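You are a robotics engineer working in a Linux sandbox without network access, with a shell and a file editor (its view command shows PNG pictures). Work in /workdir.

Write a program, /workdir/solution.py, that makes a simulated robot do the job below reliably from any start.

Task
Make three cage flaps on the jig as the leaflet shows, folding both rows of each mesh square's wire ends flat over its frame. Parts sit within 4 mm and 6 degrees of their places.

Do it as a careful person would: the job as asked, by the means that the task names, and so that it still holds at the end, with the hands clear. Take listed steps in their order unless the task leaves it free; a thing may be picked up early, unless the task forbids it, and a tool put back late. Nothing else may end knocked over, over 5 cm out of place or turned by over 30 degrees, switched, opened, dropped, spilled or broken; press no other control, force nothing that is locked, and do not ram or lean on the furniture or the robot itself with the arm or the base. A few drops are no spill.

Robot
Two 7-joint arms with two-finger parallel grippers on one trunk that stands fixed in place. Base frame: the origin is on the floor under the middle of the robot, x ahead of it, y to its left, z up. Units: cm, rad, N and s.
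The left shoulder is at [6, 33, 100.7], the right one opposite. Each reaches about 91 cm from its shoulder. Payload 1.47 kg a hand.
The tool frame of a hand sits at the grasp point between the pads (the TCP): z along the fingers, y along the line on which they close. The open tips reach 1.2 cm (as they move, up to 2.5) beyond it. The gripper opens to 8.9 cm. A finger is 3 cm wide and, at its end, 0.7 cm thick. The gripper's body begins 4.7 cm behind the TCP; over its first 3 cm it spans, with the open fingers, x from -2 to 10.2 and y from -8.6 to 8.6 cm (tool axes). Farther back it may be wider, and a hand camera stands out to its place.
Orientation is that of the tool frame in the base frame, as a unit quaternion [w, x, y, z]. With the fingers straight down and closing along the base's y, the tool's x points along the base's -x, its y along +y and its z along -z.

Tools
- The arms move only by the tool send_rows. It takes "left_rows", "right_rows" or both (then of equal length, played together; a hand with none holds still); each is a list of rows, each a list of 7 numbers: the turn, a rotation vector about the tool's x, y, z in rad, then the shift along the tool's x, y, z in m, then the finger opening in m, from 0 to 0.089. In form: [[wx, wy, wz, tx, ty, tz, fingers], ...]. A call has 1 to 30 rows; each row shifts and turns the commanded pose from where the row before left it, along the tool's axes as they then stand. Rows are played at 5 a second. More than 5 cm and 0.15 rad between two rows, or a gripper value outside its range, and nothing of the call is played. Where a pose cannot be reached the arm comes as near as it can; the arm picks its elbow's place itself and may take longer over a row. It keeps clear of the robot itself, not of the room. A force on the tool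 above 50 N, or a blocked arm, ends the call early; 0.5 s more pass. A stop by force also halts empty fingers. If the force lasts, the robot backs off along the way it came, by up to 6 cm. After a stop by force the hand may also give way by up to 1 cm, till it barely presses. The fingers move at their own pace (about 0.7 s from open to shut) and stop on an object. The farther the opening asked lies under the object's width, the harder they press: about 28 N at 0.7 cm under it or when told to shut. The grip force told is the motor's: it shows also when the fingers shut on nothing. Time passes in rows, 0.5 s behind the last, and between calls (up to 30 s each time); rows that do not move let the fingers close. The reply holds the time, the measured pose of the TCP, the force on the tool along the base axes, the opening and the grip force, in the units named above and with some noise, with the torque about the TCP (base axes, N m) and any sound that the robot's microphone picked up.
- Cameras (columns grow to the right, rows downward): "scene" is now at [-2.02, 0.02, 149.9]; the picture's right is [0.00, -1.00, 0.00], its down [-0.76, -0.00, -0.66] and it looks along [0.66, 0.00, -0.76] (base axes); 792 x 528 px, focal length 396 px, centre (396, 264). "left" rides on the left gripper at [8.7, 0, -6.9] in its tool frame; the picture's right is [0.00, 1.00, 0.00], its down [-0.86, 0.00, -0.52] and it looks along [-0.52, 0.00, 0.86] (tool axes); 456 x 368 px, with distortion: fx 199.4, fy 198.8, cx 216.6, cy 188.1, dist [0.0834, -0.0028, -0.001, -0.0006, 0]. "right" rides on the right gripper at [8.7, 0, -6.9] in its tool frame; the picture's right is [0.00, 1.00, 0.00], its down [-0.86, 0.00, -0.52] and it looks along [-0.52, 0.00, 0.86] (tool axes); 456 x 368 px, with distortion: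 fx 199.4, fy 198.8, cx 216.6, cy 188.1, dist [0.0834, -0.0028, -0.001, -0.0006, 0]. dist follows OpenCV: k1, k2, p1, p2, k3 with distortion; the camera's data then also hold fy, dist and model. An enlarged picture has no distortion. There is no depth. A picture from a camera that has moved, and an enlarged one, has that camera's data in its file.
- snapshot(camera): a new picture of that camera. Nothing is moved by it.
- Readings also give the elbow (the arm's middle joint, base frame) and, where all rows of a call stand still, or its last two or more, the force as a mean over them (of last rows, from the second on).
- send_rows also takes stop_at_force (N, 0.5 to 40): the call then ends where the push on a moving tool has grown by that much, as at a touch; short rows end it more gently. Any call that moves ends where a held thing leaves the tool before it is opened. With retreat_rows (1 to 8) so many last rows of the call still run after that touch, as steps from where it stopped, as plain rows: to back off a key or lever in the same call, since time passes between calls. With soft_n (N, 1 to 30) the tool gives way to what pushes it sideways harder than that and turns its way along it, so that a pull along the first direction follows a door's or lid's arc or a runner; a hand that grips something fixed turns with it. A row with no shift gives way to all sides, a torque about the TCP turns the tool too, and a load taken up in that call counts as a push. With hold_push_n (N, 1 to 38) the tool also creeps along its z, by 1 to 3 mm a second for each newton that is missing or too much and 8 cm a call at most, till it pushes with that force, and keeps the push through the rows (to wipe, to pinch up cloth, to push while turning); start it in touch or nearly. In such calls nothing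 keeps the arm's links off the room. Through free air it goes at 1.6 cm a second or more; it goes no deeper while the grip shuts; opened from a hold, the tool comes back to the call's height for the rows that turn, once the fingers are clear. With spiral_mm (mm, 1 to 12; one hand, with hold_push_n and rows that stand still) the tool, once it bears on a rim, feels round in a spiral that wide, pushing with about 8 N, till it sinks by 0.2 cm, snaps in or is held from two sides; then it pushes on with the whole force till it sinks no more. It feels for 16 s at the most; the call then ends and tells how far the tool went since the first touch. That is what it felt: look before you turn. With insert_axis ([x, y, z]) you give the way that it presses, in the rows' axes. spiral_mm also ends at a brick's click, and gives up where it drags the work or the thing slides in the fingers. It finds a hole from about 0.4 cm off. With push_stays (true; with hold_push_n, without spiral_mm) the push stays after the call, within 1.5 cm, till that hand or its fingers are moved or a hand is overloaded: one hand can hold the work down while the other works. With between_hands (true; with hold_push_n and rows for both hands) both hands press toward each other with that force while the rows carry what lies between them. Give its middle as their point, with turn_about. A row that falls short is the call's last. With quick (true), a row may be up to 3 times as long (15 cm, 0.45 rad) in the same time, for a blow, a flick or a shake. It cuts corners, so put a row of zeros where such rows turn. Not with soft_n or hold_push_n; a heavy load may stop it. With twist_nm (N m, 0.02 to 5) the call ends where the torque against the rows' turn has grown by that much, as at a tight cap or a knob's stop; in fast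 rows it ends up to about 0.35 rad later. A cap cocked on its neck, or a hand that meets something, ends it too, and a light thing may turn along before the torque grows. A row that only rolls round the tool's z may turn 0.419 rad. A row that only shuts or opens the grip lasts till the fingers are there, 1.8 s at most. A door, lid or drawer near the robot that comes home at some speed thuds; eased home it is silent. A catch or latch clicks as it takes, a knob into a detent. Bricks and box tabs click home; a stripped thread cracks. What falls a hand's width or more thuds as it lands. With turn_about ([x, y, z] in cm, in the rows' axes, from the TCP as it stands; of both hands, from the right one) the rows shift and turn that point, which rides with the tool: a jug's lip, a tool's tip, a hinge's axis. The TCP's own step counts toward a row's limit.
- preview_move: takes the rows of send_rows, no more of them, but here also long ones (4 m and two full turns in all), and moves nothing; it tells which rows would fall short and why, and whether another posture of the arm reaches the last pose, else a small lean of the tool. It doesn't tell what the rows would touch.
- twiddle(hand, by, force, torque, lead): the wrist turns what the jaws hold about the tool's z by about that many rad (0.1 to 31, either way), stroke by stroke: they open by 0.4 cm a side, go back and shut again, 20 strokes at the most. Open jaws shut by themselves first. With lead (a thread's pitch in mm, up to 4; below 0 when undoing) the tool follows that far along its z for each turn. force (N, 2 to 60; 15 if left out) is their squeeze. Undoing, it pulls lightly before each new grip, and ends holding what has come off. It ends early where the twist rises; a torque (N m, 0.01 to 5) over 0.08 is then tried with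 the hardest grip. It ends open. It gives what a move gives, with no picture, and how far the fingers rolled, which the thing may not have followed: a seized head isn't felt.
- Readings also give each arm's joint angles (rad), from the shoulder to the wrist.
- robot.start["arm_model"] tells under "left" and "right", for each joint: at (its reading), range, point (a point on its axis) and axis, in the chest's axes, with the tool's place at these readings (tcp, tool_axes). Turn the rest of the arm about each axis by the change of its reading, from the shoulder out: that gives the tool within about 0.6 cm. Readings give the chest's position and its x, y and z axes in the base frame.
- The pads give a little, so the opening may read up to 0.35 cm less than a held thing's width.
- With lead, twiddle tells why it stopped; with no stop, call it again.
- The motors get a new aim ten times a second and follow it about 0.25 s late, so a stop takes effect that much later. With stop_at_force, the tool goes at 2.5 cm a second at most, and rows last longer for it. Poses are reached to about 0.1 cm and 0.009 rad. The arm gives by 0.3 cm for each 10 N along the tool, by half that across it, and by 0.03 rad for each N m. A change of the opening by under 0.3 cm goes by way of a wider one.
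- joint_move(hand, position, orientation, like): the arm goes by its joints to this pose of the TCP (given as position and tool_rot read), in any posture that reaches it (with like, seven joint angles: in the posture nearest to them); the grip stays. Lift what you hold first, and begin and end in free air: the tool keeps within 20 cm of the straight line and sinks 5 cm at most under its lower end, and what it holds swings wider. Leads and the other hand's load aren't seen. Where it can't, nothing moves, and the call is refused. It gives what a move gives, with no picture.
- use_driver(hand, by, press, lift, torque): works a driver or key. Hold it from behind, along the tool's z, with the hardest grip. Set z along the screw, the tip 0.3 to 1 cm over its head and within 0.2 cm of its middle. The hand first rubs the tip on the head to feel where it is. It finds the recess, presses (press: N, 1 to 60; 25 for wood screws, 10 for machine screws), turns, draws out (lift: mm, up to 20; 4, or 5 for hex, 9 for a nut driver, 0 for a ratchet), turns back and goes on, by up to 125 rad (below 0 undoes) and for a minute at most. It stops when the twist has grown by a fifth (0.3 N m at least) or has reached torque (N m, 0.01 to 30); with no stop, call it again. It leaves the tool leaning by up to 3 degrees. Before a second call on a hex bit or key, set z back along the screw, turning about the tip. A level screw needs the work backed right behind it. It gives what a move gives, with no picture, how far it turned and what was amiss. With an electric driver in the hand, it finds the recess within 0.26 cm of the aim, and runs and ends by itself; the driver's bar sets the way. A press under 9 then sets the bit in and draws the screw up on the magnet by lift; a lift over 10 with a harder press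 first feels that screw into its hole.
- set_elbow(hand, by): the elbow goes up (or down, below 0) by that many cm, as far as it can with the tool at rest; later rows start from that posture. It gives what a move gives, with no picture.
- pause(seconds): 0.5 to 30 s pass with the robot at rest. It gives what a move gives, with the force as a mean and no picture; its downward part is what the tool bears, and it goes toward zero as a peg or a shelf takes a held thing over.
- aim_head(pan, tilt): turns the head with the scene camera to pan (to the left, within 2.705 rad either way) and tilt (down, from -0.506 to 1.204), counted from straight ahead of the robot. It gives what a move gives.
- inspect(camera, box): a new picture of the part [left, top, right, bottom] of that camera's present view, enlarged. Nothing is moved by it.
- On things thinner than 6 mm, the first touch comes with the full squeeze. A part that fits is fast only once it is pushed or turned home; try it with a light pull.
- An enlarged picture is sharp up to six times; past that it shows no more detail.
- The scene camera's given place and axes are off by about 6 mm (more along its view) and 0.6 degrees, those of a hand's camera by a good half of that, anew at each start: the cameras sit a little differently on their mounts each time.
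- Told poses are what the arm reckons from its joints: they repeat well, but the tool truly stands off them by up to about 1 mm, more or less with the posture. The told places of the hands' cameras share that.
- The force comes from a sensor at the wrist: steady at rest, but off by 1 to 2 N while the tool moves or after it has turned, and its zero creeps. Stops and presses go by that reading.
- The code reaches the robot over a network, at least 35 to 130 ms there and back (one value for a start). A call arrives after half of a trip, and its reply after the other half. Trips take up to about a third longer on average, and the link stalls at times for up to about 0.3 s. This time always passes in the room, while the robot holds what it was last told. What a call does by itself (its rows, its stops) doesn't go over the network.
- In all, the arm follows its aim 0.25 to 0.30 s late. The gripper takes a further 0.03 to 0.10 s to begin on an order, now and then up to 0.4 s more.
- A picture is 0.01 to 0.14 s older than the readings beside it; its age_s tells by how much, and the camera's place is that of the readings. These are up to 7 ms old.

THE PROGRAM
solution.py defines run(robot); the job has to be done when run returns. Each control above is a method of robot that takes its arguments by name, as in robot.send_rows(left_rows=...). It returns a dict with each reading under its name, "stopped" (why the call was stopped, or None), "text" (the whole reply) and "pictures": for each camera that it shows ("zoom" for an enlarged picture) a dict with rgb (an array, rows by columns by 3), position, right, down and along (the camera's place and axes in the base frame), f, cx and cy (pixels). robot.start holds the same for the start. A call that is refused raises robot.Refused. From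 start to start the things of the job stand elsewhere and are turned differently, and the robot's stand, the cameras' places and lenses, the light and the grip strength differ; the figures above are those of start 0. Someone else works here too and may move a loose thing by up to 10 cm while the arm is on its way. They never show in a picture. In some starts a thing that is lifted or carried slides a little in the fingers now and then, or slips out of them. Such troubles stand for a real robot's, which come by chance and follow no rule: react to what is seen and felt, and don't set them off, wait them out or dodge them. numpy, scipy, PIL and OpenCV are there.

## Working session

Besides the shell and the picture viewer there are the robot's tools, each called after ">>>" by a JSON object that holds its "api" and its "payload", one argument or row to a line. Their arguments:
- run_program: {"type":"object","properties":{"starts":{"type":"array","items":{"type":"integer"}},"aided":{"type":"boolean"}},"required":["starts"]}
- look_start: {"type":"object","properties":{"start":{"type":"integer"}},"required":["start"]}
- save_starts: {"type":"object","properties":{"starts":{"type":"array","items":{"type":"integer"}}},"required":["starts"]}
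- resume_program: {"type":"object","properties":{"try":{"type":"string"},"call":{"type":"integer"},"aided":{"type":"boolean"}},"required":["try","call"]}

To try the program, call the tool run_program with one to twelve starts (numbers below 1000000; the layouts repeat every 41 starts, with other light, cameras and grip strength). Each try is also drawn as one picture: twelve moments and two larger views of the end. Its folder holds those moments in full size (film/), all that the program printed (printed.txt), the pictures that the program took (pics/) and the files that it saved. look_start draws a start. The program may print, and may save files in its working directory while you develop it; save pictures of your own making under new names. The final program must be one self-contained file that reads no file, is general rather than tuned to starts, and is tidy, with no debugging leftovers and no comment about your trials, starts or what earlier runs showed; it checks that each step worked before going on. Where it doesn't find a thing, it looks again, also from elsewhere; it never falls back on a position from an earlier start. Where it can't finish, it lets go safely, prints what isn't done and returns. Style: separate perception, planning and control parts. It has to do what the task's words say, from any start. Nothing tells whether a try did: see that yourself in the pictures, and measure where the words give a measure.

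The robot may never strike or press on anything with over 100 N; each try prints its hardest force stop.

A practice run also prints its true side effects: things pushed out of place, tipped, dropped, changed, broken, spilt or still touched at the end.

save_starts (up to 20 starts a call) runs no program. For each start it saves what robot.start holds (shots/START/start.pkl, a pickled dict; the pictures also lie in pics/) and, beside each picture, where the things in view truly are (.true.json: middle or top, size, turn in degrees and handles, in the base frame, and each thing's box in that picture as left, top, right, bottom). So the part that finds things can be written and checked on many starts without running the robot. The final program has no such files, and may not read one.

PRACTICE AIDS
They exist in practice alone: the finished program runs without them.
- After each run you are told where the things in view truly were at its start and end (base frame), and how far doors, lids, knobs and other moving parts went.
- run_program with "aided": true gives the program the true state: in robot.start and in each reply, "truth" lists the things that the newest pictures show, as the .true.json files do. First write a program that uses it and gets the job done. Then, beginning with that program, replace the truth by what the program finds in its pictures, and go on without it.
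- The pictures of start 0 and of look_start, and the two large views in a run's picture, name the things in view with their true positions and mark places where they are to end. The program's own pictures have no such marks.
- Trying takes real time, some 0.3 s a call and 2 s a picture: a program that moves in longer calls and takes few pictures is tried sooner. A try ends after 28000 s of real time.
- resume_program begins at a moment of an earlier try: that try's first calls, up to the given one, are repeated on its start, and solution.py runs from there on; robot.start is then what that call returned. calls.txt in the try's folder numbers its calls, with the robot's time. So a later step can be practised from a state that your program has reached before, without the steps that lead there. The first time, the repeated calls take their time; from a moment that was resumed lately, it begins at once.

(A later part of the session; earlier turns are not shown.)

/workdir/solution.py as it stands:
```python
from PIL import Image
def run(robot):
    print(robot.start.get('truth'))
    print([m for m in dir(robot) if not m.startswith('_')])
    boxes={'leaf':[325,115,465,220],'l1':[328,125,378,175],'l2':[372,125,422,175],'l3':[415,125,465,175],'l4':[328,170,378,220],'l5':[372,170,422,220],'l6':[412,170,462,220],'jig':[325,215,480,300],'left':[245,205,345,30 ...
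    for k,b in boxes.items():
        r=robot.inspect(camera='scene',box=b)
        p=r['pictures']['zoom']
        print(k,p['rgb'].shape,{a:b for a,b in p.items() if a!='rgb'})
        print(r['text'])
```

View /tmp/m.png

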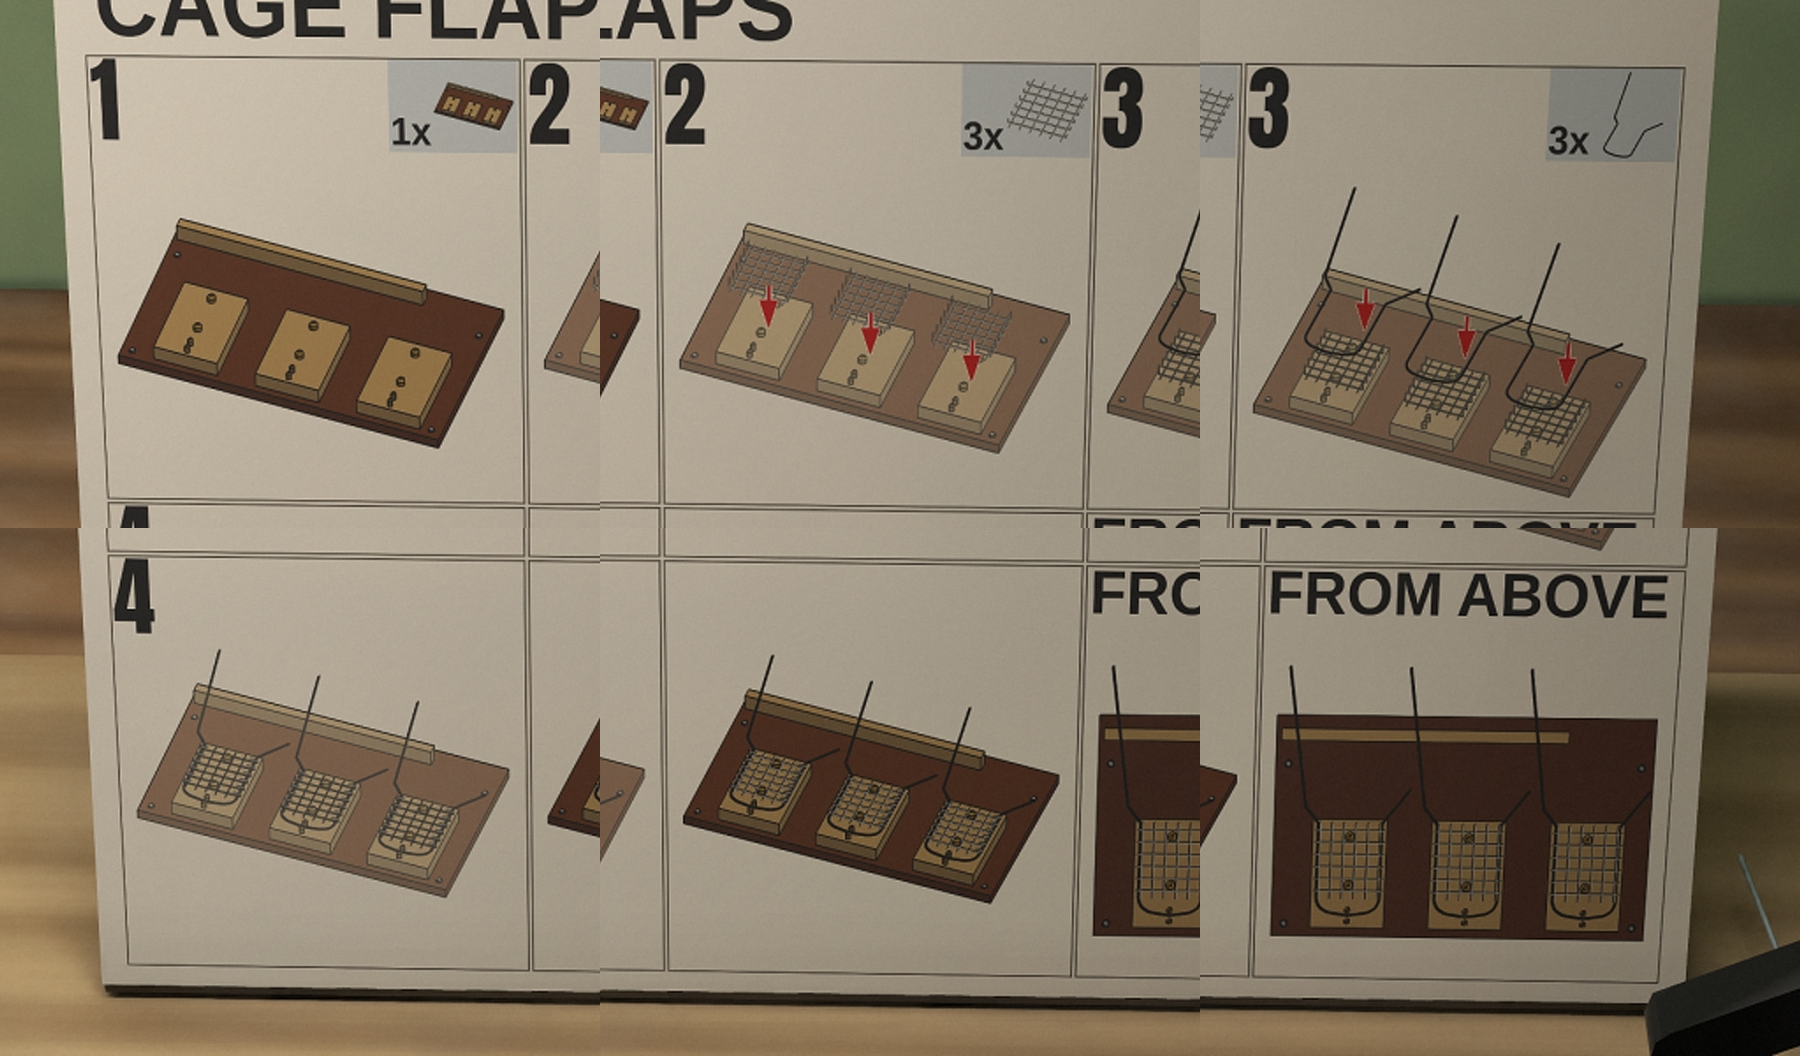

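View /tmp/m2.png

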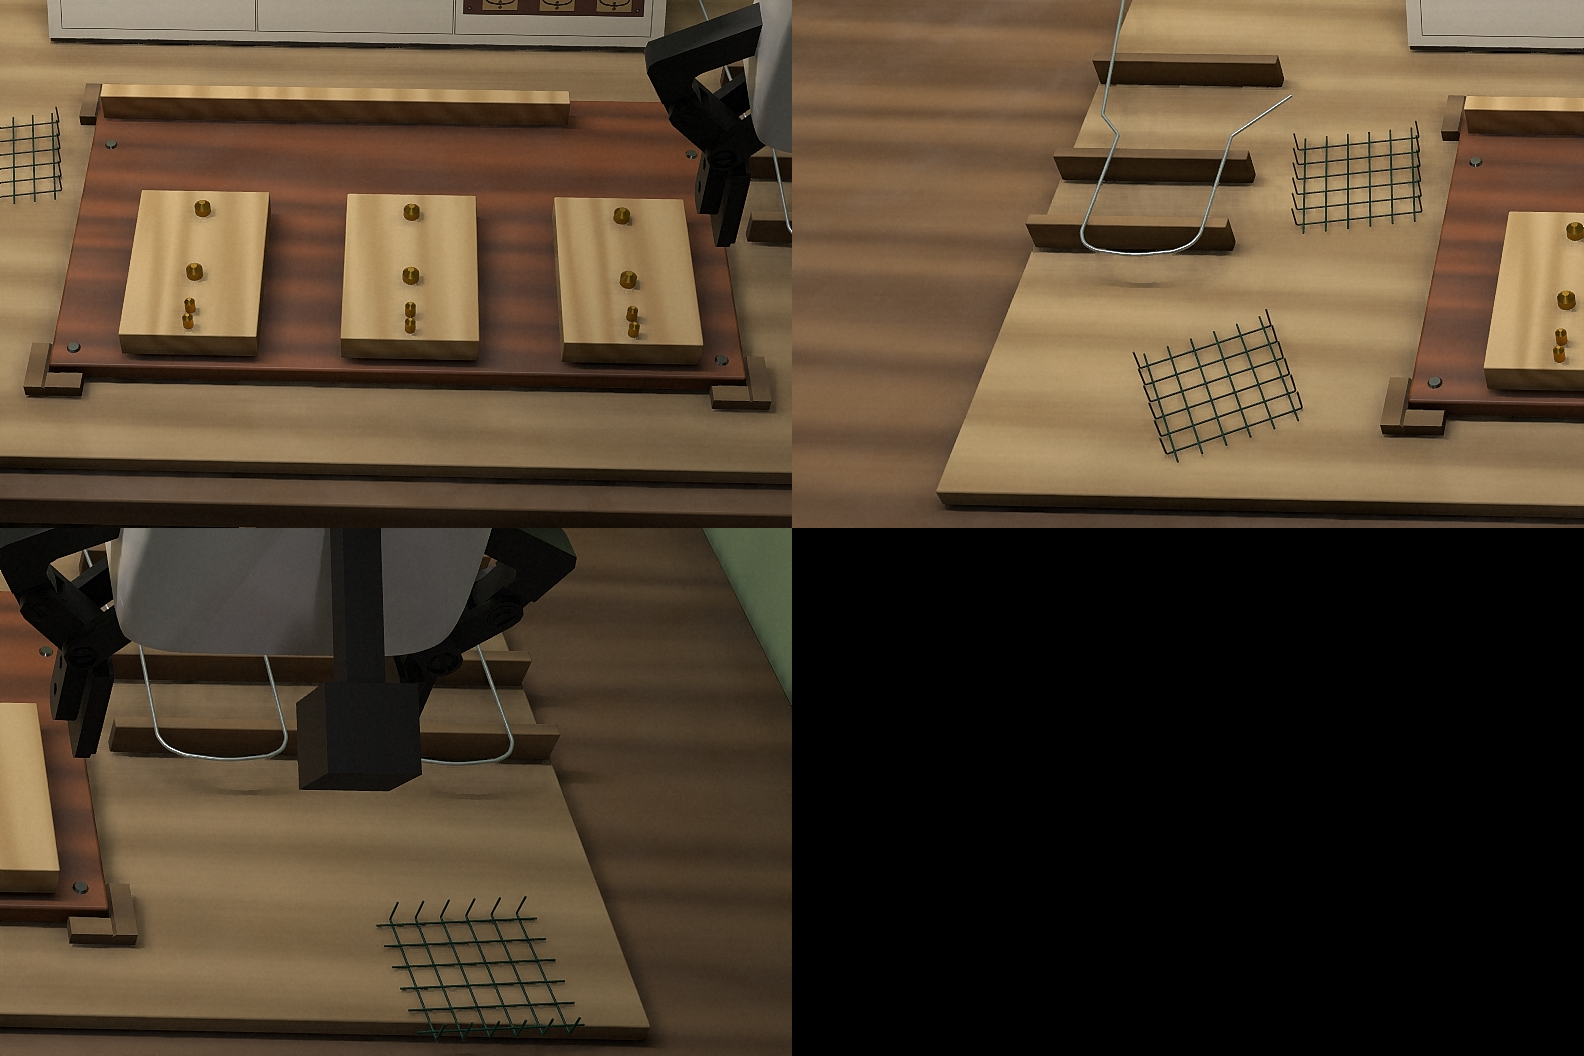

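```bash
cd /workdir; python3 - <<'E'
import json,pickle
for i in range(12):
    s=pickle.load(open(f'shots/{i}/start.pkl','rb'))
    print(i,s['left_position'],s['left_tool_rot'],s['right_position'],s['right_tool_rot'],s['head pan, tilt'],s['pictures']['scene']['f'],s['pictures']['left']['f'])
    print('   ',s['left_joint angles'],s['right_joint angles'])
    seen=set()
    for c in ('scene','left','right'):
      for t in json.load(open(f'shots/{i}/pics/000_{c}.true.json'))['things']:
        t.pop('box',None)
        k=(t['name'],tuple(t['centre']))
        if k in seen: continue
        seen.add(k)
        if 'size' in t:
            if 'frame' not in t['name']: print('    ',t['name'][:9],t['centre'],t['yaw'],end=';')
            else: print(' F',t['centre'][:2],t['yaw'],end=';')
        else: print('\n',t)
    print()
E
python3 -c "import cv2,scipy,numpy;print(cv2.__version__,scipy.__version__,numpy.__version__)"; python3 -c "import matplotlib"
```

```text
0 [28.75, 65.97, 107.75] [0.0, 0.0, 1.0, 0.0] [38.92, -4.41, 109.06] [0.0, 0.0, 1.0, 0.0] [0.002, 0.857] 395.6 199.4
    [-0.579, -0.281, -0.332, 1.998, -0.091, 1.412, 2.258] [0.658, -0.143, 0.052, 1.843, 0.007, 1.442, -2.433]
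     pronged m [58.0, 39.7, 75.4] 48.0; F [79.1, 42.3] -90.0;     pronged m [70.0, 32.0, 75.4] -90.0; F [79.1, -20.7] -90.0;     pronged m [60.6, -21.1, 75.4] 95.0; F [79.1, -32.4] -90.0;     flap jig [68.5, 5.7, 77.1] -90.0;
1 [43.31, 16.31, 106.91] [0.0, 0.001, 1.0, 0.0] [42.66, -17.83, 103.04] [0.0, 0.0, 1.0, 0.0] [-0.112, 0.649] 298.7 199.4
    [0.693, -0.246, -0.237, 1.997, -0.059, 1.384, -2.669] [1.429, -0.463, -0.862, 2.128, -0.354, 1.342, -2.435]
     pronged m [56.5, 25.5, 75.4] -31.0; F [79.1, 27.3] -90.0;     pronged m [70.0, 17.0, 75.4] -90.0; F [79.1, -35.7] -90.0;     pronged m [56.0, -40.6, 75.4] -132.0; F [79.1, -47.4] -90.0;     flap jig [68.5, -9.3, 77.1] -90.0;
2 [38.61, 25.5, 107.55] [0.001, 0.0, 1.0, 0.0] [44.82, -11.52, 100.0] [0.0, 0.0, 1.0, 0.0] [-0.007, 0.857] 362.5 199.4
    [1.431, -0.831, -0.777, 2.152, -0.546, 1.639, -2.337] [0.62, -0.106, -0.11, 2.063, -0.012, 1.185, -2.627]
     pronged m [54.4, 35.5, 75.4] 166.0; F [79.1, 37.3] -90.0;     pronged m [70.0, 27.0, 75.4] -90.0; F [79.1, -25.7] -90.0;     pronged m [55.9, -38.7, 75.4] 80.0; F [79.1, -37.4] -90.0;     flap jig [68.5, 0.7, 77.1] -90.0;
 {'name': 'row of wire ends', 'centre': [55.3, -42.2, 76.1], 'moves': 'turns', 'axis': [-0.99, 0.17, 0.0], 'pivot': [55.3, -42.2, 75.7], 'now': 0.0, 'shut_open': [-30.0, 105.0]}
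     cage flap [78.5, 0.0, 75.6] -90.0;
 {'name': 'row of wire ends', 'centre': [70.0, 23.4, 76.1], 'moves': 'turns', 'axis': [-1.0, 0.0, 0.0], 'pivot': [70.0, 23.4, 75.7], 'now': -0.0, 'shut_open': [-30.0, 105.0]}

 {'name': 'row of wire ends', 'centre': [70.0, 30.6, 76.1], 'moves': 'turns', 'axis': [1.0, 0.0, 0.0], 'pivot': [70.0, 30.6, 75.7], 'now': 0.0, 'shut_open': [-30.0, 105.0]}

3 [39.01, 25.04, 109.34] [0.0, -0.001, 1.0, -0.001] [37.02, -12.74, 109.32] [0.0, 0.0, 1.0, 0.0] [0.002, 0.831] 304.4 199.4
    [1.075, -0.602, -0.593, 2.108, -0.321, 1.55, -2.566] [1.042, -0.393, -0.367, 2.037, -0.138, 1.475, -2.428]
     pronged m [54.5, 31.5, 75.4] -11.0; F [79.1, 37.3] -90.0;     pronged m [80.1, 27.1, 75.4] -99.0; F [79.1, -25.7] -90.0;     pronged m [63.5, -32.5, 75.4] -16.0; F [79.1, -37.4] -90.0;
4 [32.92, 62.63, 101.15] [0.0, 0.0, 1.0, 0.0] [43.28, -16.39, 104.71] [0.001, 0.0, 1.0, 0.0] [0.026, 0.864] 321.9 199.4
    [-0.613, -0.262, -0.199, 2.18, -0.054, 1.22, 2.356] [1.489, -0.424, -0.888, 2.053, -0.332, 1.375, -2.429]
     pronged m [58.6, 30.9, 75.4] -64.0; F [79.1, 37.3] -90.0;     pronged m [74.5, 26.2, 75.4] 100.0; F [79.1, -25.7] -90.0;     pronged m [54.3, -36.5, 75.4] 5.0; F [79.1, -37.4] -90.0;     flap jig [68.5, 0.7, 77.1] -90.0;
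5 [34.63, 18.2, 110.4] [0.0, -0.001, 1.0, 0.002] [37.98, -9.58, 106.34] [0.0, 0.0, 1.0, 0.0] [0.03, 0.852] 405.2 199.4
    [1.049, -0.576, -0.398, 2.122, -0.215, 1.56, -2.426] [0.798, -0.284, -0.143, 2.054, -0.04, 1.368, -2.471]
     pronged m [59.0, 30.3, 75.4] 18.0; F [79.1, 37.3] -90.0;     pronged m [70.0, 27.0, 75.4] -90.0; F [79.1, -25.7] -90.0;     pronged m [56.6, -37.7, 75.4] -164.0; F [79.1, -37.4] -90.0;     flap jig [68.5, 0.7, 77.1] -90.0;
6 [34.77, 60.89, 99.45] [0.0, 0.0, 1.0, 0.0] [37.5, -11.2, 107.71] [0.0, -0.001, 1.0, 0.001] [-0.112, 0.86] 371.8 199.4
    [-0.67, -0.25, -0.091, 2.22, -0.024, 1.169, 2.391] [0.934, -0.339, -0.272, 2.053, -0.091, 1.415, -2.452]
     pronged m [55.9, 28.2, 75.4] -172.0; F [79.1, 32.3] -90.0;     pronged m [67.7, 23.4, 75.4] -4.0; F [79.1, -30.7] -90.0;     pronged m [59.6, -42.3, 75.4] 38.0; F [79.1, -42.4] -90.0;     flap jig [68.5, -4.2, 77.1] -90.0;
7 [44.72, 43.01, 105.91] [0.0, -0.002, 1.0, 0.0] [18.74, -71.04, 109.63] [0.002, 0.0, 1.0, 0.0] [-0.585, 0.822] 356.0 199.4
    [-0.705, -0.293, 0.389, 2.054, 0.113, 1.361, 2.791] [-1.227, -0.258, -0.019, 1.939, -0.002, 1.459, 1.895]
     pronged m [68.8, -12.9, 75.4] -88.0; F [89.3, -22.5] -135.0;     pronged m [75.7, -23.3, 75.4] -135.0; F [44.8, -67.0] -135.0;     pronged m [22.7, -65.2, 75.4] 138.0; F [36.5, -75.3] -135.0;
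8 [42.87, 17.55, 105.13] [0.001, 0.0, 1.0, 0.0] [44.0, -14.33, 102.81] [0.0, 0.0, 1.0, 0.0] [0.005, 0.834] 345.7 199.4
    [1.278, -0.386, -0.738, 2.072, -0.262, 1.368, -2.51] [1.152, -0.234, -0.63, 2.061, -0.143, 1.274, -2.562]
     pronged m [57.8, 28.7, 75.4] -116.0; F [79.1, 32.3] -90.0;     pronged m [77.9, 21.2, 75.4] -176.0; F [79.1, -30.7] -90.0;     pronged m [59.2, -40.9, 75.4] -45.0; F [79.1, -42.4] -90.0;
 {'name': 'row of wire ends', 'centre': [56.2, 25.5, 76.1], 'moves': 'turns', 'axis': [-0.9, 0.44, 0.0], 'pivot': [56.2, 25.5, 75.7], 'now': 0.0, 'shut_open': [-30.0, 105.0]}
     flap jig [68.5, -4.3, 77.1] -90.0;
9 [45.07, 66.73, 100.8] [0.0, 0.0, 1.0, 0.0] [26.73, -53.83, 104.81] [0.0, 0.0, 1.0, 0.0] [-0.07, 0.771] 409.3 199.4
    [-0.658, 0.133, -0.058, 1.763, 0.009, 1.248, 2.424] [-0.764, -0.639, -0.017, 2.372, -0.01, 1.408, 2.365]
     pronged m [55.7, 26.7, 75.4] 156.0; F [79.1, 27.3] -90.0;     pronged m [72.3, 17.8, 75.4] 38.0; F [79.1, -35.7] -90.0;     pronged m [63.2, -45.0, 75.4] 65.0; F [79.1, -47.4] -90.0;
10 [41.81, 19.82, 110.4] [0.0, 0.0, 1.0, 0.0] [43.74, -15.23, 106.37] [0.001, 0.001, 1.0, 0.0] [0.056, 0.871] 329.6 199.4
    [1.239, -0.443, -0.682, 1.963, -0.274, 1.532, -2.524] [1.504, -0.372, -0.89, 1.979, -0.291, 1.408, -2.445]
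     pronged m [58.0, 29.3, 75.4] -112.0; F [79.1, 37.3] -90.0;     pronged m [70.0, 27.0, 75.4] -90.0; F [79.1, -25.7] -90.0;     pronged m [56.3, -27.0, 75.4] -38.0; F [79.1, -37.4] -90.0;     flap jig [68.5, 0.7, 77.1] -90.0;
11 [46.23, -2.23, 106.04] [-0.001, -0.001, 1.0, 0.0] [32.46, -47.79, 100.76] [0.0, 0.001, 1.0, 0.0] [-0.576, 0.885] 390.5 199.4
    [0.51, 0.201, 0.239, 1.532, -0.047, 1.415, -2.388] [-1.007, -0.663, 0.391, 2.459, 0.246, 1.316, 2.388]
     pronged m [72.0, -7.5, 75.4] -19.0; F [89.3, -22.5] -135.0;     pronged m [75.7, -23.3, 75.4] -135.0; F [44.8, -67.0] -135.0;     pronged m [25.8, -52.4, 75.4] 46.0; F [36.5, -75.3] -135.0;     flap jig [56.0, -40.8, 77.1] -135.0;     cage flap [62.6, -48.4, 75.6] -135.0;
4.12.0 1.16.1 2.3.5Traceback (most recent call last):
  File "<string>", line 1, in <module>
    import matplotlib
ModuleNotFoundError: No module named 'matplotlib'
```

```bash
mkdir -p /workdir/dev; cd /workdir; cat > dev/base.py <<'E'
import pickle, time
import numpy as np
import cv2
from scipy.spatial.transform import Rotation as Rot
np.set_printoptions(precision=3, suppress=True, linewidth=160)

def q2R(q): return Rot.from_quat([q[1],q[2],q[3],q[0]]).as_matrix()
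def R2q(R):
    x,y,z,w=Rot.from_matrix(R).as_quat(); return [float(w),float(x),float(y),float(z)]
def toolR(yaw,tilt=0.0,roll=0.0):
    """yaw: heading (deg) of tool x (camera side); tilt>0: fingers lean to the camera side."""
    y=np.radians(yaw)
    x=np.array([np.cos(y),np.sin(y),0]); z=np.array([0,0,-1.0])
    R=np.column_stack([x,np.cross(z,x),z])
    return R@Rot.from_rotvec([0,np.radians(tilt),0]).as_matrix()@Rot.from_rotvec([np.radians(roll),0,0]).as_matrix()
CAM=np.array([8.7,0,-6.9]); CAMDIR=np.array([-0.517,0,0.856])
class Dev:
    def __init__(s,robot):
        s.r=robot; s.last=robot.start; s.n=0
        if 'left_position' not in s.last: s.last=robot.pause(seconds=0.5)
        s.open={h:min(8.9,s.last[h+'_opening']) for h in('left','right')}
        for h in s.open:
            if s.last[h+'_grasp_force']>3: s.open[h]=max(0,s.open[h]-0.7)
    def pose(s,h): return np.array(s.last[h+'_position']),q2R(s.last[h+'_tool_rot'])
    def show(s,h,tag=''):
        r=s.last
        print(tag,h,'t',r['clock'],'p',r[h+'_position'],'q',r[h+'_tool_rot'],'F',r[h+'_ft_force'],'T',r[h+'_wrist_torque'],'o',r[h+'_opening'],'g',r[h+'_grasp_force'],'stop',r['stopped'])
    def truth(s,r=None,key=''):
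        for t in (r or s.last).get('truth') or []:
            if key in t['name']: print('    ',t['name'],t['centre'],t.get('yaw'),t.get('tilt'),t.get('now'),t.get('foot_top_z'))
    def jm(s,h,p,R,like=None):
        kw={} if like is None else {'like':like}
        s.last=s.r.joint_move(hand=h,position=[float(v) for v in p],orientation=R2q(R),**kw); return s.last
    def rows(s,h,rows,**kw):
        s.last=s.r.send_rows(**{h+'_rows':[[float(v) for v in r] for r in rows]},**kw); return s.last
    def go(s,h,p,R=None,o=None,step=3.0,still=0,**kw):
        p0,R0=s.pose(h)
        if R is None: R=R0
        if o is not None: s.open[h]=o
        w=Rot.from_matrix(R0.T@R).as_rotvec(); d=np.array(p,float)-p0
        n=int(max(1,np.ceil(np.linalg.norm(d)/step),np.ceil(np.linalg.norm(w)/0.12)))
        rows=[];Rc=R0
        for i in range(n):
            rows.append(list(w/n)+list(Rc.T@d/n/100)+[s.open[h]/100]); Rc=Rc@Rot.from_rotvec(w/n).as_matrix()
        rows+= [[0]*6+[s.open[h]/100]]*still
        for i in range(0,len(rows),30):
            s.rows(h,rows[i:i+30],**kw)
            if s.last['stopped']: break
        return s.last
    def grip(s,h,o,n=2):
        s.open[h]=o
        return s.rows(h,[[0]*6+[o/100]]*n)
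    def zoom(s,cam,box,name):
        r=s.r.inspect(camera=cam,box=[float(b) for b in box])
        p=dict(r['pictures']['zoom']); p['truth']=r.get('truth'); p['read']={k:v for k,v in s.last.items() if k not in('pictures','text','arm_model')}
        pickle.dump(p,open(name+'.pkl','wb')); return r
    def snap(s,cam,name):
        r=s.r.snapshot(camera=cam)
        p=dict(r['pictures'][cam]); p['truth']=r.get('truth'); p['read']={k:v for k,v in s.last.items() if k not in('pictures','text','arm_model')}
        pickle.dump(p,open(name+'.pkl','wb')); return r
    def zoom_at(s,h,P,half,name):
        p,R=s.pose(h)
        v=R.T@(np.array(P,float)-p)-CAM
        z=v@CAMDIR; u=216.6+199.4*v[1]/z; w=188.1+198.8*(v@np.array([-0.856,0,-0.517]))/z
        k=199.4*half/z
        return s.zoom(h,[max(0,u-k*1.24),max(0,w-k),min(456,u+k*1.24),min(368,w+k)],name)
def view(P,dist,yaw,tilt):
    R=toolR(yaw,tilt)
    return np.array(P,float)-R@(CAM+CAMDIR*dist),R
E
cat > dev/e1.py <<'E'
def run(robot):
    d=Dev(robot)
    t0=time.time()
    p,R=view([58.6,30.9,75.3],20,0,31)
    r=d.jm('left',p,R); print(r['text'], list(r['pictures'])); print(time.time()-t0)
    d.snap('left','a0'); print(time.time()-t0)
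    r=d.zoom_at('left',[58.6,30.9,75.3],6,'a1'); print(r['text'], r.keys()); print(time.time()-t0)
    p,R=view([58.6,30.9,75.3],17,26,-10)
    r=d.go('left',p,R); print(p,R2q(R)); print(r['text'], list(r['pictures'])); print(time.time()-t0)
    d.snap('left','a2')
    d.zoom_at('left',[58.6,30.9,75.3],4.5,'a3')
    d.zoom_at('left',[58.6+3.6*np.cos(np.radians(-64)),30.9+3.6*np.sin(np.radians(-64)),75.6],2.6,'a4')
    p,R=view([73,37.3,77.3],22,0,35)
    r=d.go('left',p,R); d.show('left')
    d.snap('left','b0')
    d.zoom_at('left',[73,37.3,77.3],8,'b1')
    p,R=view([64,12.4,78],20,0,31)
    r=d.go('left',p,R); d.show('left')
    d.snap('left','c0')
    d.zoom_at('left',[64,12.4,78],7,'c1')
    p,R=view([64,12.4,78],17,-90,0)
    r=d.go('left',p,R); d.show('left')
    d.snap('left','c2')
    r=d.zoom_at('left',[64,12.4,78],5,'c3')
    print(r['truth'])
    print(time.time()-t0)
E
cat dev/base.py dev/e1.py > solution.py
```

```text
(no output)
```

>>> {"api": "run_program", "payload": {
  "starts": [4],
  "aided": true
}}

```text
start 4: the program ran to its end; ended at 14 s after 16 calls; force stops 0; side effects: none; picture: runs/003_start4/film.png
truly, at the start (base frame, cm): pronged mesh square middle [58.6, 30.9, 75.4], turned -64.0 degrees; bent flap frame middle [79.1, 37.3, 77.3], turned -90.0 degrees; pronged mesh square middle [74.5, 26.2, 75.4], turned 100.0 degrees; bent flap frame middle [79.1, -25.7, 77.3], turned -90.0 degrees; pronged mesh square middle [54.3, -36.5, 75.4], turned 5.0 degrees; bent flap frame middle [79.1, -37.4, 77.3], turned -90.0 degrees; flap jig middle [68.5, 0.7, 77.1], turned -90.0 degrees
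truly, at the end (base frame, cm): pronged mesh square middle [58.6, 30.9, 75.4], turned -64.0 degrees; bent flap frame middle [79.1, 37.3, 77.3], turned -90.0 degrees; pronged mesh square middle [74.5, 26.2, 75.4], turned 100.0 degrees; bent flap frame middle [79.1, -25.7, 77.3], turned -90.0 degrees; pronged mesh square middle [54.3, -36.5, 75.4], turned 5.0 degrees; bent flap frame middle [79.1, -37.4, 77.3], turned -90.0 degrees; flap jig middle [68.5, 0.7, 77.1], turned -90.0 degrees; row of wire ends middle [60.2, 27.7, 76.1], turned to 0.0 degrees (shut -30.0, open 105.0); cage flap job board middle [78.5, 0.0, 75.6], turned -90.0 degrees; row of wire ends middle [73.9, 29.7, 76.1], turned to -0.0 degrees (shut -30.0, open 105.0); row of wire ends middle [57.0, 34.1, 76.1], turned to -0.0 degrees (shut -30.0, open 105.0); leaflet middle [95.8, 4.0, 88.5], turned -90.0 degrees
truly, parts that move: row of wire ends turns from -30 (shut) to 105 (open) degrees: -0 at the start, -0 to -0 on the way, -0 at the end; row of wire ends turns from -30 (shut) to 105 (open) degrees: 0 at the start, 0 to 0 on the way, 0 at the end; row of wire ends turns from -30 (shut) to 105 (open) degrees: -0 at the start, -0 to -0 on the way, -0 at the end; row of wire ends turns from -30 (shut) to 105 (open) degrees: 0 at the start, 0 to 0 on the way, 0 at the end
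: [1.489, -0.424, -0.888, 2.053, -0.333, 1.375, -2.429]
right_elbow: [9.3, -42.31, 128.81]
left joints allow a turn about the tool's z of: [4.189, -2.618]
chest position: [0.01, -0.02, 100.7]
chest axes: [[1.0, 0.0, 0.0], [0.0, 1.0, 0.0001], [0.0, -0.0001, 1.0]]
head pan, tilt: [0.026, 0.864] []
7.06476354598999
 left t 7.9 p [68.36, 37.35, 88.55] q [0.002, 0.954, 0.002, 0.301] F [1.0, 0.5, 0.8] T [-0.07, 0.19, -0.1] o 8.87 g 0.0 stop None
 left t 10.5 p [60.09, 12.36, 87.62] q [0.001, 0.963, 0.002, 0.268] F [1.2, 0.9, 1.1] T [-0.12, 0.24, -0.11] o 8.87 g 0.1 stop None
 left t 14.1 p [64.03, 12.42, 85.7] q [-0.001, -0.706, 0.708, 0.004] F [0.8, 0.7, 0.6] T [-0.1, 0.11, -0.03] o 8.87 g 0.1 stop None
[{'name': 'pronged mesh square', 'centre': [58.6, 30.9, 75.4], 'size': [7.3, 8.0, 0.5], 'yaw': -64.0, 'tilt': 0, 'foot_top_z': [75.2, 75.7]}, {'name': 'bent flap frame', 'centre': [79.1, 37.3, 77.3], 'size': [13.2, 26.0, 0.3], 'yaw': -90.0, 'tilt': 0, 'foot_top_z': [77.2, 77.4]}, {'name': 'pronged mesh square', 'centre': [74.5, 26.2, 75.4], 'size': [7.3, 8.0, 0.5], 'yaw': 100.0, 'tilt': 0, 'foot_top_z': [75.2, 75.7]}, {'name': 'bent flap frame', 'centre': [79.1, -25.7, 77.3], 'size': [13.2, 26.0, 0.3], 'yaw': -90.0, 'tilt': 0, 'foot_top_z': [77.1, 77.5]}, {'name': 'pronged mesh square', 'centre': [54.3, -36.5, 75.4], 'size': [7.3, 8.0, 0.5], 'yaw': 5.0, 'tilt': 0, 'foot_top_z': [75.2, 75.7]}, {'name': 'bent flap frame', 'centre': [79.1, -37.4, 77.3], 'size': [13.2, 26.0, 0.3], 'yaw': -90.0, 'tilt': 0, 'foot_top_z': [77.2, 77.4]}, {'name': 'flap jig', 'centre': [68.5, 0.7, 77.1], 'size': [39.5, 23.0, 3.9], 'yaw': -90.0, 'tilt': 0, 'foot_top_z': [75.2, 79.1]}, {'name': 'row of wire ends', 'centre': [60.2, 27.7, 76.1], 'moves': 'turns', 'axis': [-0.9, -0.44, 0.0], 'pivot': [60.2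, 27.7, 75.7], 'now': 0.0, 'shut_open': [-30.0, 105.0]}, {'name': 'cage flap job board', 'centre': [78.5, 0.0, 75.6], 'size': [88.0, 54.0, 3.2], 'yaw': -90.0, 'tilt': 0, 'foot_top_z': [74.0, 77.2]}, {'name': 'row of wire ends', 'centre': [73.9, 29.7, 76.1], 'moves': 'turns', 'axis': [0.98, 0.18, 0.0], 'pivot': [73.9, 29.7, 75.7], 'now': -0.0, 'shut_open': [-30.0, 105.0]}, {'name': 'row of wire ends', 'centre': [57.0, 34.1, 76.1], 'moves': 'turns', 'axis': [0.9, 0.44, 0.0], 'pivot': [57.0, 34.1, 75.7], 'now': -0.0, 'shut_open': [-30.0, 105.0]}, {'name': 'leaflet', 'centre': [95.8, 4.0, 88.5], 'size': [42.0, 19.3, 26.5], 'yaw': -90.0, 'tilt': 0, 'foot_top_z': [75.2, 101.7]}]
23.12207269668579
```

```bash
cd /workdir; ls runs/003_start4 runs/003_start4/pics; head -c 3500 runs/003_start4/printed.txt
cat > dev/mont.py <<'E'
import sys,pickle,glob,numpy as np
from PIL import Image,ImageDraw
# usage: mont.py cols cellwidth files...
cols=int(sys.argv[1]); cw=int(sys.argv[2]); fs=sys.argv[3:]
ims=[]
for f in fs:
    im=Image.fromarray(pickle.load(open(f,'rb'))['rgb']) if f.endswith('.pkl') else Image.open(f).convert('RGB')
    im=im.resize((cw,int(im.height*cw/im.width)),Image.LANCZOS)
    ImageDraw.Draw(im).text((3,3),'/'.join(f.split('/')[-2:]),fill=(255,255,0)); ims.append(im)
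ch=max(i.height for i in ims)
W=Image.new('RGB',(cols*cw,ch*((len(ims)+cols-1)//cols)))
for i,im in enumerate(ims): W.paste(im,((i%cols)*cw,(i//cols)*ch))
W.save('/tmp/m.png')
E
python3 dev/mont.py 3 600 $(ls runs/003_start4/{a0,a1,a3,a4,b0,b1,c0,c1,c3}.pkl)
```

```text
runs/003_start4:
a0.pkl
a1.pkl
a2.pkl
a3.pkl
a4.pkl
b0.pkl
b1.pkl
c0.pkl
c1.pkl
c2.pkl
c3.pkl
calls.txt
film
film.png
pics
printed.txt
solution.py

runs/003_start4/pics:
000_left.json
000_left.png
000_right.json
000_right.png
000_scene.json
000_scene.png
002_left.json
002_left.png
003_zoom.json
003_zoom.png
006_left.json
006_left.png
007_zoom.json
007_zoom.png
008_zoom.json
008_zoom.png
010_left.json
010_left.png
011_zoom.json
011_zoom.png
014_left.json
014_left.png
015_zoom.json
015_zoom.png
017_left.json
017_left.png
018_zoom.json
018_zoom.png
clock: 2.7
left_position: [54.69, 30.93, 84.93]
left_tool_rot: [0.0, 0.963, 0.001, 0.269]
left_ft_force: [1.2, 0.9, 0.9]
left_wrist_torque: [-0.1, 0.23, -0.11]
left_opening: 8.87
left_grasp_force: 0.1
left_joint angles: [-0.326, 0.098, 0.222, 2.532, -0.902, -0.045, 0.803]
left_elbow: [13.9, 34.51, 129.41]
right_position: [43.27, -16.4, 104.71]
right_tool_rot: [0.001, 0.0, 1.0, 0.0]
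right_ft_force: [-0.1, -0.2, 0.2]
right_wrist_torque: [0.02, -0.02, 0.0]
right_opening: 8.87
right_grasp_force: 0.0
right_joint angles: [1.489, -0.424, -0.888, 2.053, -0.332, 1.375, -2.429]
right_elbow: [9.3, -42.31, 128.81]
chest position: [0.01, -0.01, 100.7]
chest axes: [[1.0, 0.0, 0.0], [0.0, 1.0, 0.0], [0.0, 0.0, 1.0]]
head pan, tilt: [0.026, 0.864] []
2.8138134479522705
4.00182843208313
3.11 times; it has an f, cx and cy of its own dict_keys(['stopped', 'text', '3.11 times; it has an f, cx and cy of its own', 'truth', 'pictures'])
4.795862197875977
[59.873 31.521 82.82 ] [0.019605776223208367, 0.970662292518362, 0.22409504766750643, -0.08492194670744098]
clock: 5.4
left_position: [59.91, 31.43, 82.78]
left_tool_rot: [0.017, 0.971, 0.222, -0.086]
left_ft_force: [0.3, 1.0, 0.8]
left_wrist_torque: [-0.17, 0.03, -0.02]
left_opening: 8.87
left_grasp_force: 0.1
left_joint angles: [-0.435, 0.569, 0.518, 1.737, -0.22, 1.072, 0.607]
left_elbow: [24.9, 38.89, 122.9]
right_position: [43.28, -16.41, 104.71]
right_tool_rot: [0.001, 0.0, 1.0, 0.0]
right_ft_force: [0.1, -0.3, -0.2]
right_wrist_torque: [0.04, 0.02, 0.0]
right_opening: 8.87
right_grasp_force: 0.0
right_joint angles: [1.489, -0.424, -0.888, 2.053, -0.333, 1.375, -2.429]
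right_elbow: [9.3, -42.31, 128.81]
left joints allow a turn about the tool's z of: [4.189, -2.618]
chest position: [0.01, -0.02, 100.7]
chest axes: [[1.0, 0.0, 0.0], [0.0, 1.0, 0.0001], [0.0, -0.0001, 1.0]]
head pan, tilt: [0.026, 0.864] []
7.06476354598999
 left t 7.9 p [68.36, 37.35, 88.55] q [0.002, 0.954, 0.002, 0.301] F [1.0, 0.5, 0.8] T [-0.07, 0.19, -0.1] o 8.87 g 0.0 stop None
 left t 10.5 p [60.09, 12.36, 87.62] q [0.001, 0.963, 0.002, 0.268] F [1.2, 0.9, 1.1] T [-0.12, 0.24, -0.11] o 8.87 g 0.1 stop None
 left t 14.1 p [64.03, 12.42, 85.7] q [-0.001, -0.706, 0.708, 0.004] F [0.8, 0.7, 0.6] T [-0.1, 0.11, -0.03] o 8.87 g 0.1 stop None
[{'name': 'pronged mesh square', 'centre': [58.6, 30.9, 75.4], 'size': [7.3, 8.0, 0.5], 'yaw': -64.0, 'tilt': 0, 'foot_top_z': [75.2, 75.7]}, {'name': 'bent flap frame', 'centre': [79.1, 37.3, 77.3], 'size': [13.2, 26.0, 0.3], 'yaw': -90.0, 'tilt': 0, 'foot_top_z': [77.2, 77.4]}, {'name': 'pronged mesh square', 'centre': [74.5, 26.2, 75.4], 'size': [7.3, 8.0, 0.5], 'yaw': 100.0, 'tilt': 0, 'foot_top_z': [75.2, 75.7]}, {'name': 'bent flap frame', 'centre': [79.1, -25.7, 77.3], 'size': [13.2, 26.0, 0.3], 'yaw': -90.0, 'tilt': 0, 'foot_top_z': [77.1, 77.5]}, {'name': 'pronged mesh square', 'centre': [54.3, -36.5, 75.4], 'size': [7.3, 8.0, 0.5], 'yaw': 5.0, 'tilt': 0, 'foot_top_z': [75.2, 75.7]}, {'name': 'bent flap frame', 'centre': [79.1, -37.4, 77.3], 'size': [13.2, 26.0, 0.3], 'yaw': -90.0, 'tilt': 0, 'foot_top_z': [77.2, 77.4]}, {'name': 'flap jig', 'centre': [68.5, 0.7, 77.1], 'size': [39.5, 23.0, 3.9], 'yaw': -90.0, 'tilt': 0, 'foot_top_z': [75.2, 79.1]}, {'name': 'row of wire ends', 'centre': [60.2, 27.7, 76.1], 'moves': 'turns', 'axis': [-0.9, -0.44, 0.0], 'pivot': [60.2, 27.7, 75.7], 'now': 0.0, 'shut_open': [-30.0, 105.0]},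 {'name': 'cage flap job board', 'centre': [78.5, 0.0, 75.6], 'size': 
```

View /tmp/m.png

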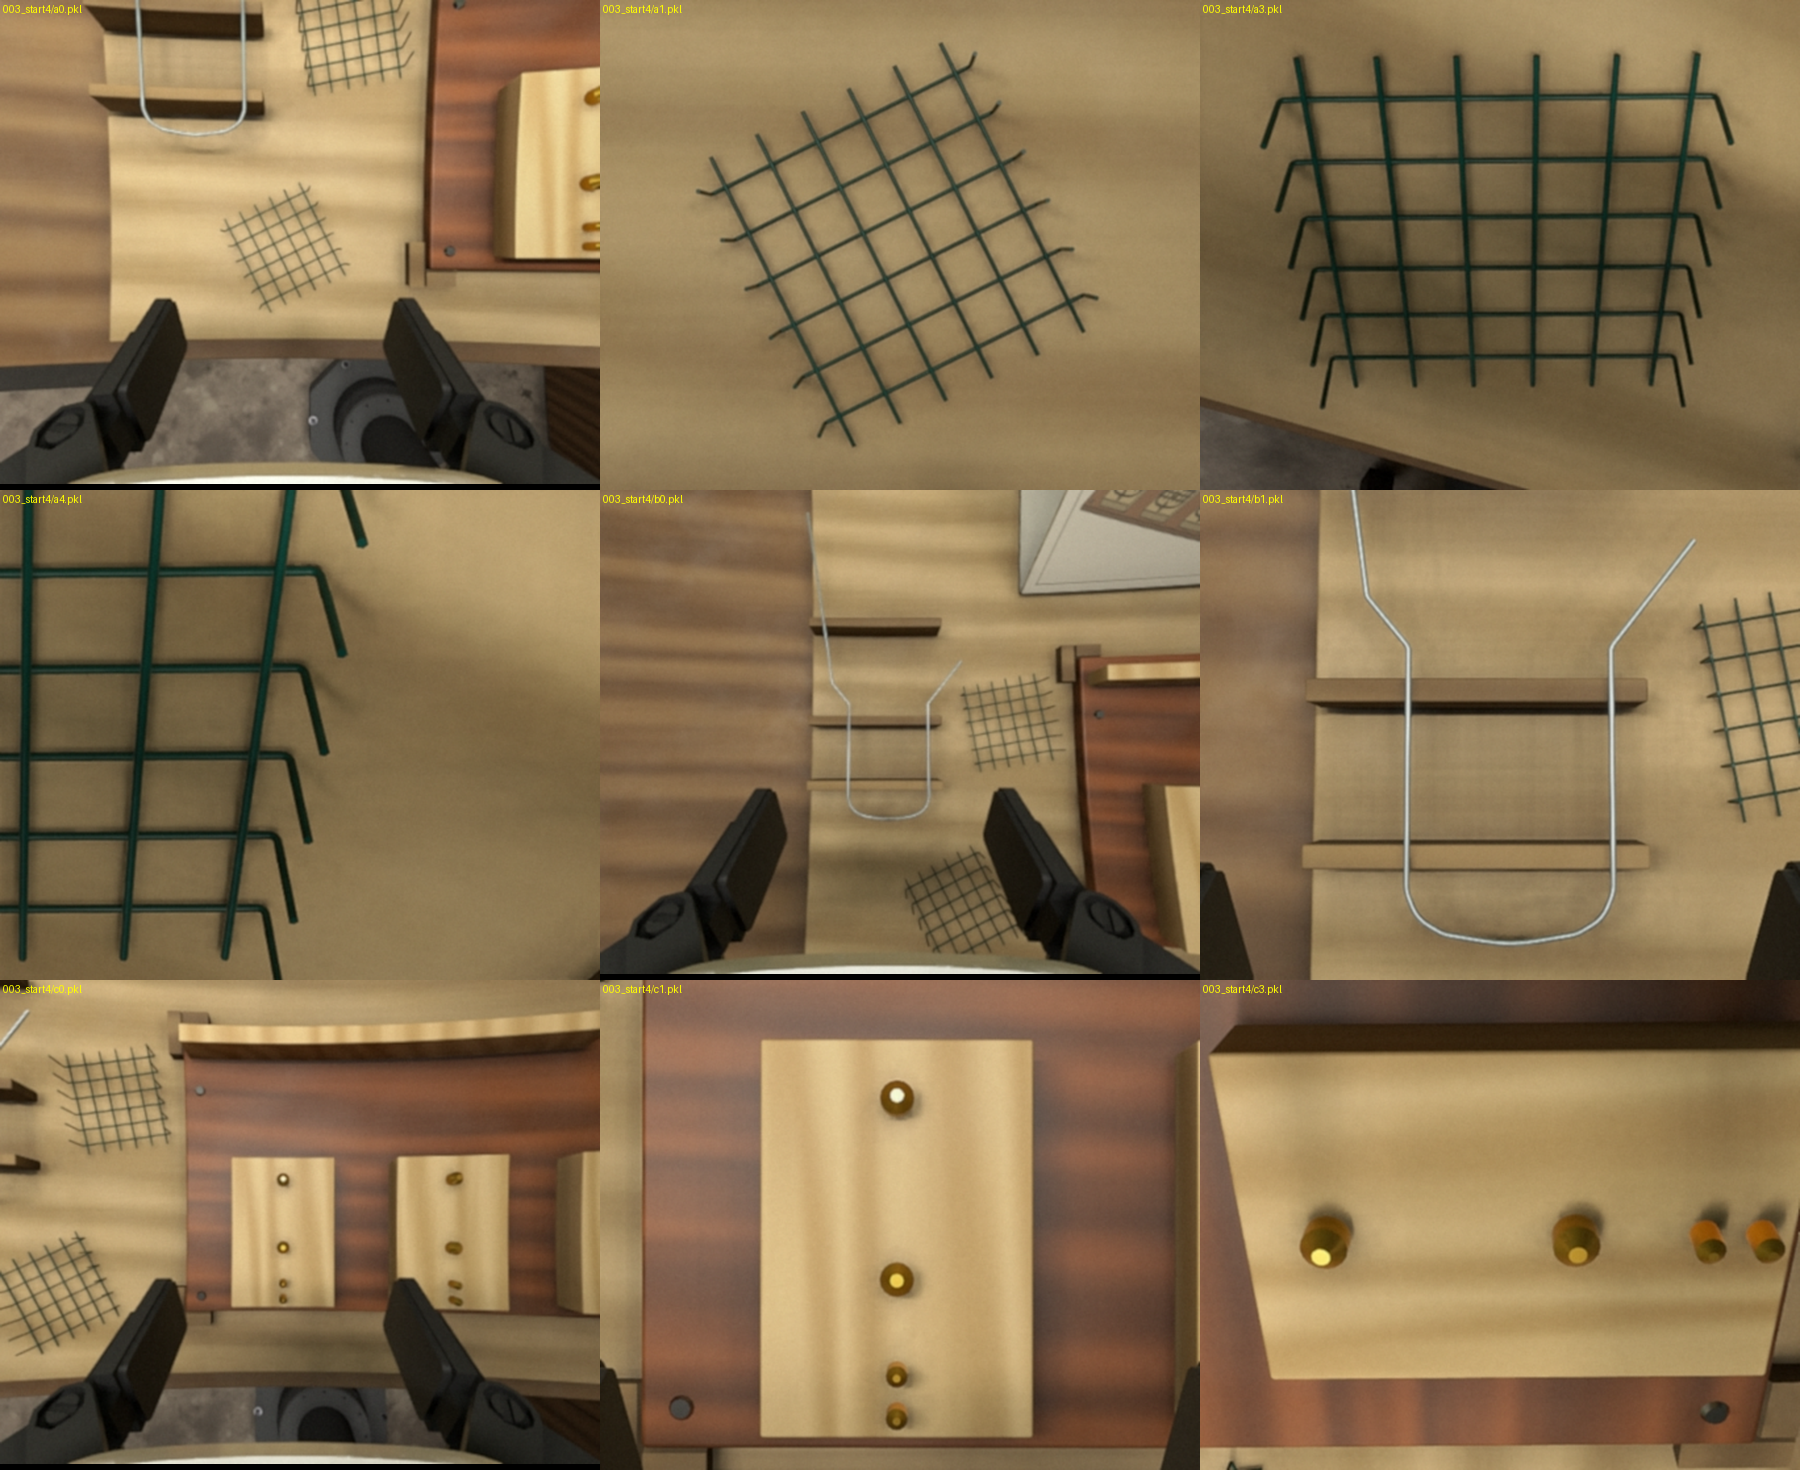

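```bash
cd /workdir; cat > dev/vis.py <<'E'
import pickle,numpy as np,cv2
np.set_printoptions(precision=3, suppress=True, linewidth=160)
from PIL import Image
class Cam:
    def __init__(s,p):
        if isinstance(p,str): p=pickle.load(open(p,'rb'))
        s.p=p; s.rgb=p['rgb']; s.c=np.array(p['position'],float); s.R=np.array([p['right'],p['down'],p['along']],float)
        s.K=np.array([[p['f'],0,p['cx']],[0,p.get('fy',p['f']),p['cy']],[0,0,1.0]]); s.dist=np.array(p.get('dist',np.zeros(5)),float)
    def proj(s,P):
        P=np.asarray(P,float); v=(P-s.c)@s.R.T; x=v[...,0]/v[...,2]; y=v[...,1]/v[...,2]
        k1,k2,p1,p2,k3=s.dist; r2=x*x+y*y; g=1+k1*r2+k2*r2*r2+k3*r2**3
        xd=x*g+2*p1*x*y+p2*(r2+2*x*x); yd=y*g+p1*(r2+2*y*y)+2*p2*x*y
        return np.stack([s.K[0,0]*xd+s.K[0,2]-.5,s.K[1,1]*yd+s.K[1,2]-.5],-1)
    def ray(s,uv):
        uv=np.asarray(uv,float)+.5; n=cv2.undistortPoints(uv.reshape(-1,1,2),s.K,s.dist).reshape(-1,2)
        return (np.c_[n,np.ones(len(n))]@s.R).reshape(uv.shape[:-1]+(3,))
    def at(s,uv,z):
        d=s.ray(uv); return s.c+d*((z-s.c[2])/d[...,2:3])
    def rect(s,x0,x1,y0,y1,z,ppc):
        xs=np.arange(x1,x0,-1/ppc); ys=np.arange(y1,y0,-1/ppc)
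        X,Y=np.meshgrid(xs,ys,indexing='ij'); uv=s.proj(np.stack([X,Y,0*X+z],-1)).astype(np.float32)
        return cv2.remap(s.rgb,uv[...,0],uv[...,1],cv2.INTER_CUBIC)
def grid(im,x0,x1,y0,y1,ppc):
    im=im.copy(); o=im.copy()
    for x in range(int(np.ceil(x0)),int(x1)+1):
        r=int(round((x1-x)*ppc)); cv2.line(o,(0,r),(im.shape[1],r),(0,0,255),1)
    for y in range(int(np.ceil(y0)),int(y1)+1):
        c=int(round((y1-y)*ppc)); cv2.line(o,(c,0),(c,im.shape[0]),(0,0,255),1)
    im=(im*.75+o*.25).astype(np.uint8)
    for x in range(int(np.ceil(x0)),int(x1)+1): cv2.putText(im,str(x),(0,int(round((x1-x)*ppc))),0,.4,(0,0,0))
    for y in range(int(np.ceil(y0)),int(y1)+1): cv2.putText(im,str(y),(int(round((y1-y)*ppc)),12),0,.4,(0,0,0))
    return im
def save(ims,f='/tmp/m.png'):
    h=max(i.shape[0] for i in ims)
    ims=[np.dstack([i]*3) if i.ndim==2 else i for i in ims]
    Image.fromarray(np.hstack([np.pad(np.clip(i,0,255).astype(np.uint8),((0,h-i.shape[0]),(0,4),(0,0))) for i in ims])).save(f)
def tri(obs):
    A=np.zeros((3,3));b=np.zeros(3)
    for c,uv in obs:
        d=c.ray(uv); d=d/np.linalg.norm(d); M=np.eye(3)-np.outer(d,d); A+=M; b+=M@c.c
    P=np.linalg.solve(A,b); return P,[np.round(c.proj(P)-uv,1) for c,uv in obs]
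E
cd dev; python3 - <<'E'
from vis import *
R='../runs/003_start4/'
b0=Cam(R+'b0.pkl');b1=Cam(R+'b1.pkl');c1=Cam(R+'c1.pkl');c3=Cam(R+'c3.pkl');c0=Cam(R+'c0.pkl')
print(b1.rgb.shape)
k=456/600
for n,a,b in [('peg1',(297,115),(121,277)),('peg2',(297,300),(377,275)),('pin1',(296.5,398),(511,273)),('pin2',(296.5,439),(571,272)),('c1',(432,60),(11,73)),('c2',(161,60),(73,398)),('c3',(161,457),(566,394))]:
    print(n,tri([(c1,np.array(a)*k),(c3,np.array(b)*k)]))
a=(65,93,30,45)
b=(56,72,6,22)
save([grid(b0.rect(*a,77.3,40),*a,40),grid(b1.rect(*a,77.3,40),*a,40),grid(c1.rect(*b,78.2,40),*b,40)])
E
```

```text
(373, 456, 3)
peg1 (array([67.425, 12.56 , 79.067]), [array([ 0. , -0.4]), array([0.5, 0. ])])
peg2 (array([62.459, 12.54 , 79.067]), [array([-0. , -0.8]), array([1.1, 0. ])])
pin1 (array([59.828, 12.546, 79.007]), [array([-0.2, -1.3]), array([1.9, 0. ])])
pin2 (array([58.688, 12.538, 78.993]), [array([-0.1, -0.5]), array([0.7, 0. ])])
c1 (array([69.133,  8.77 , 78.201]), [array([-0. ,  0.2]), array([-0.4,  0. ])])
c2 (array([69.113, 16.402, 78.179]), [array([ 0. , -0.2]), array([0.2, 0. ])])
c3 (array([57.936, 16.35 , 78.186]), [array([-0. , -0.3]), array([0.3, 0. ])])
```

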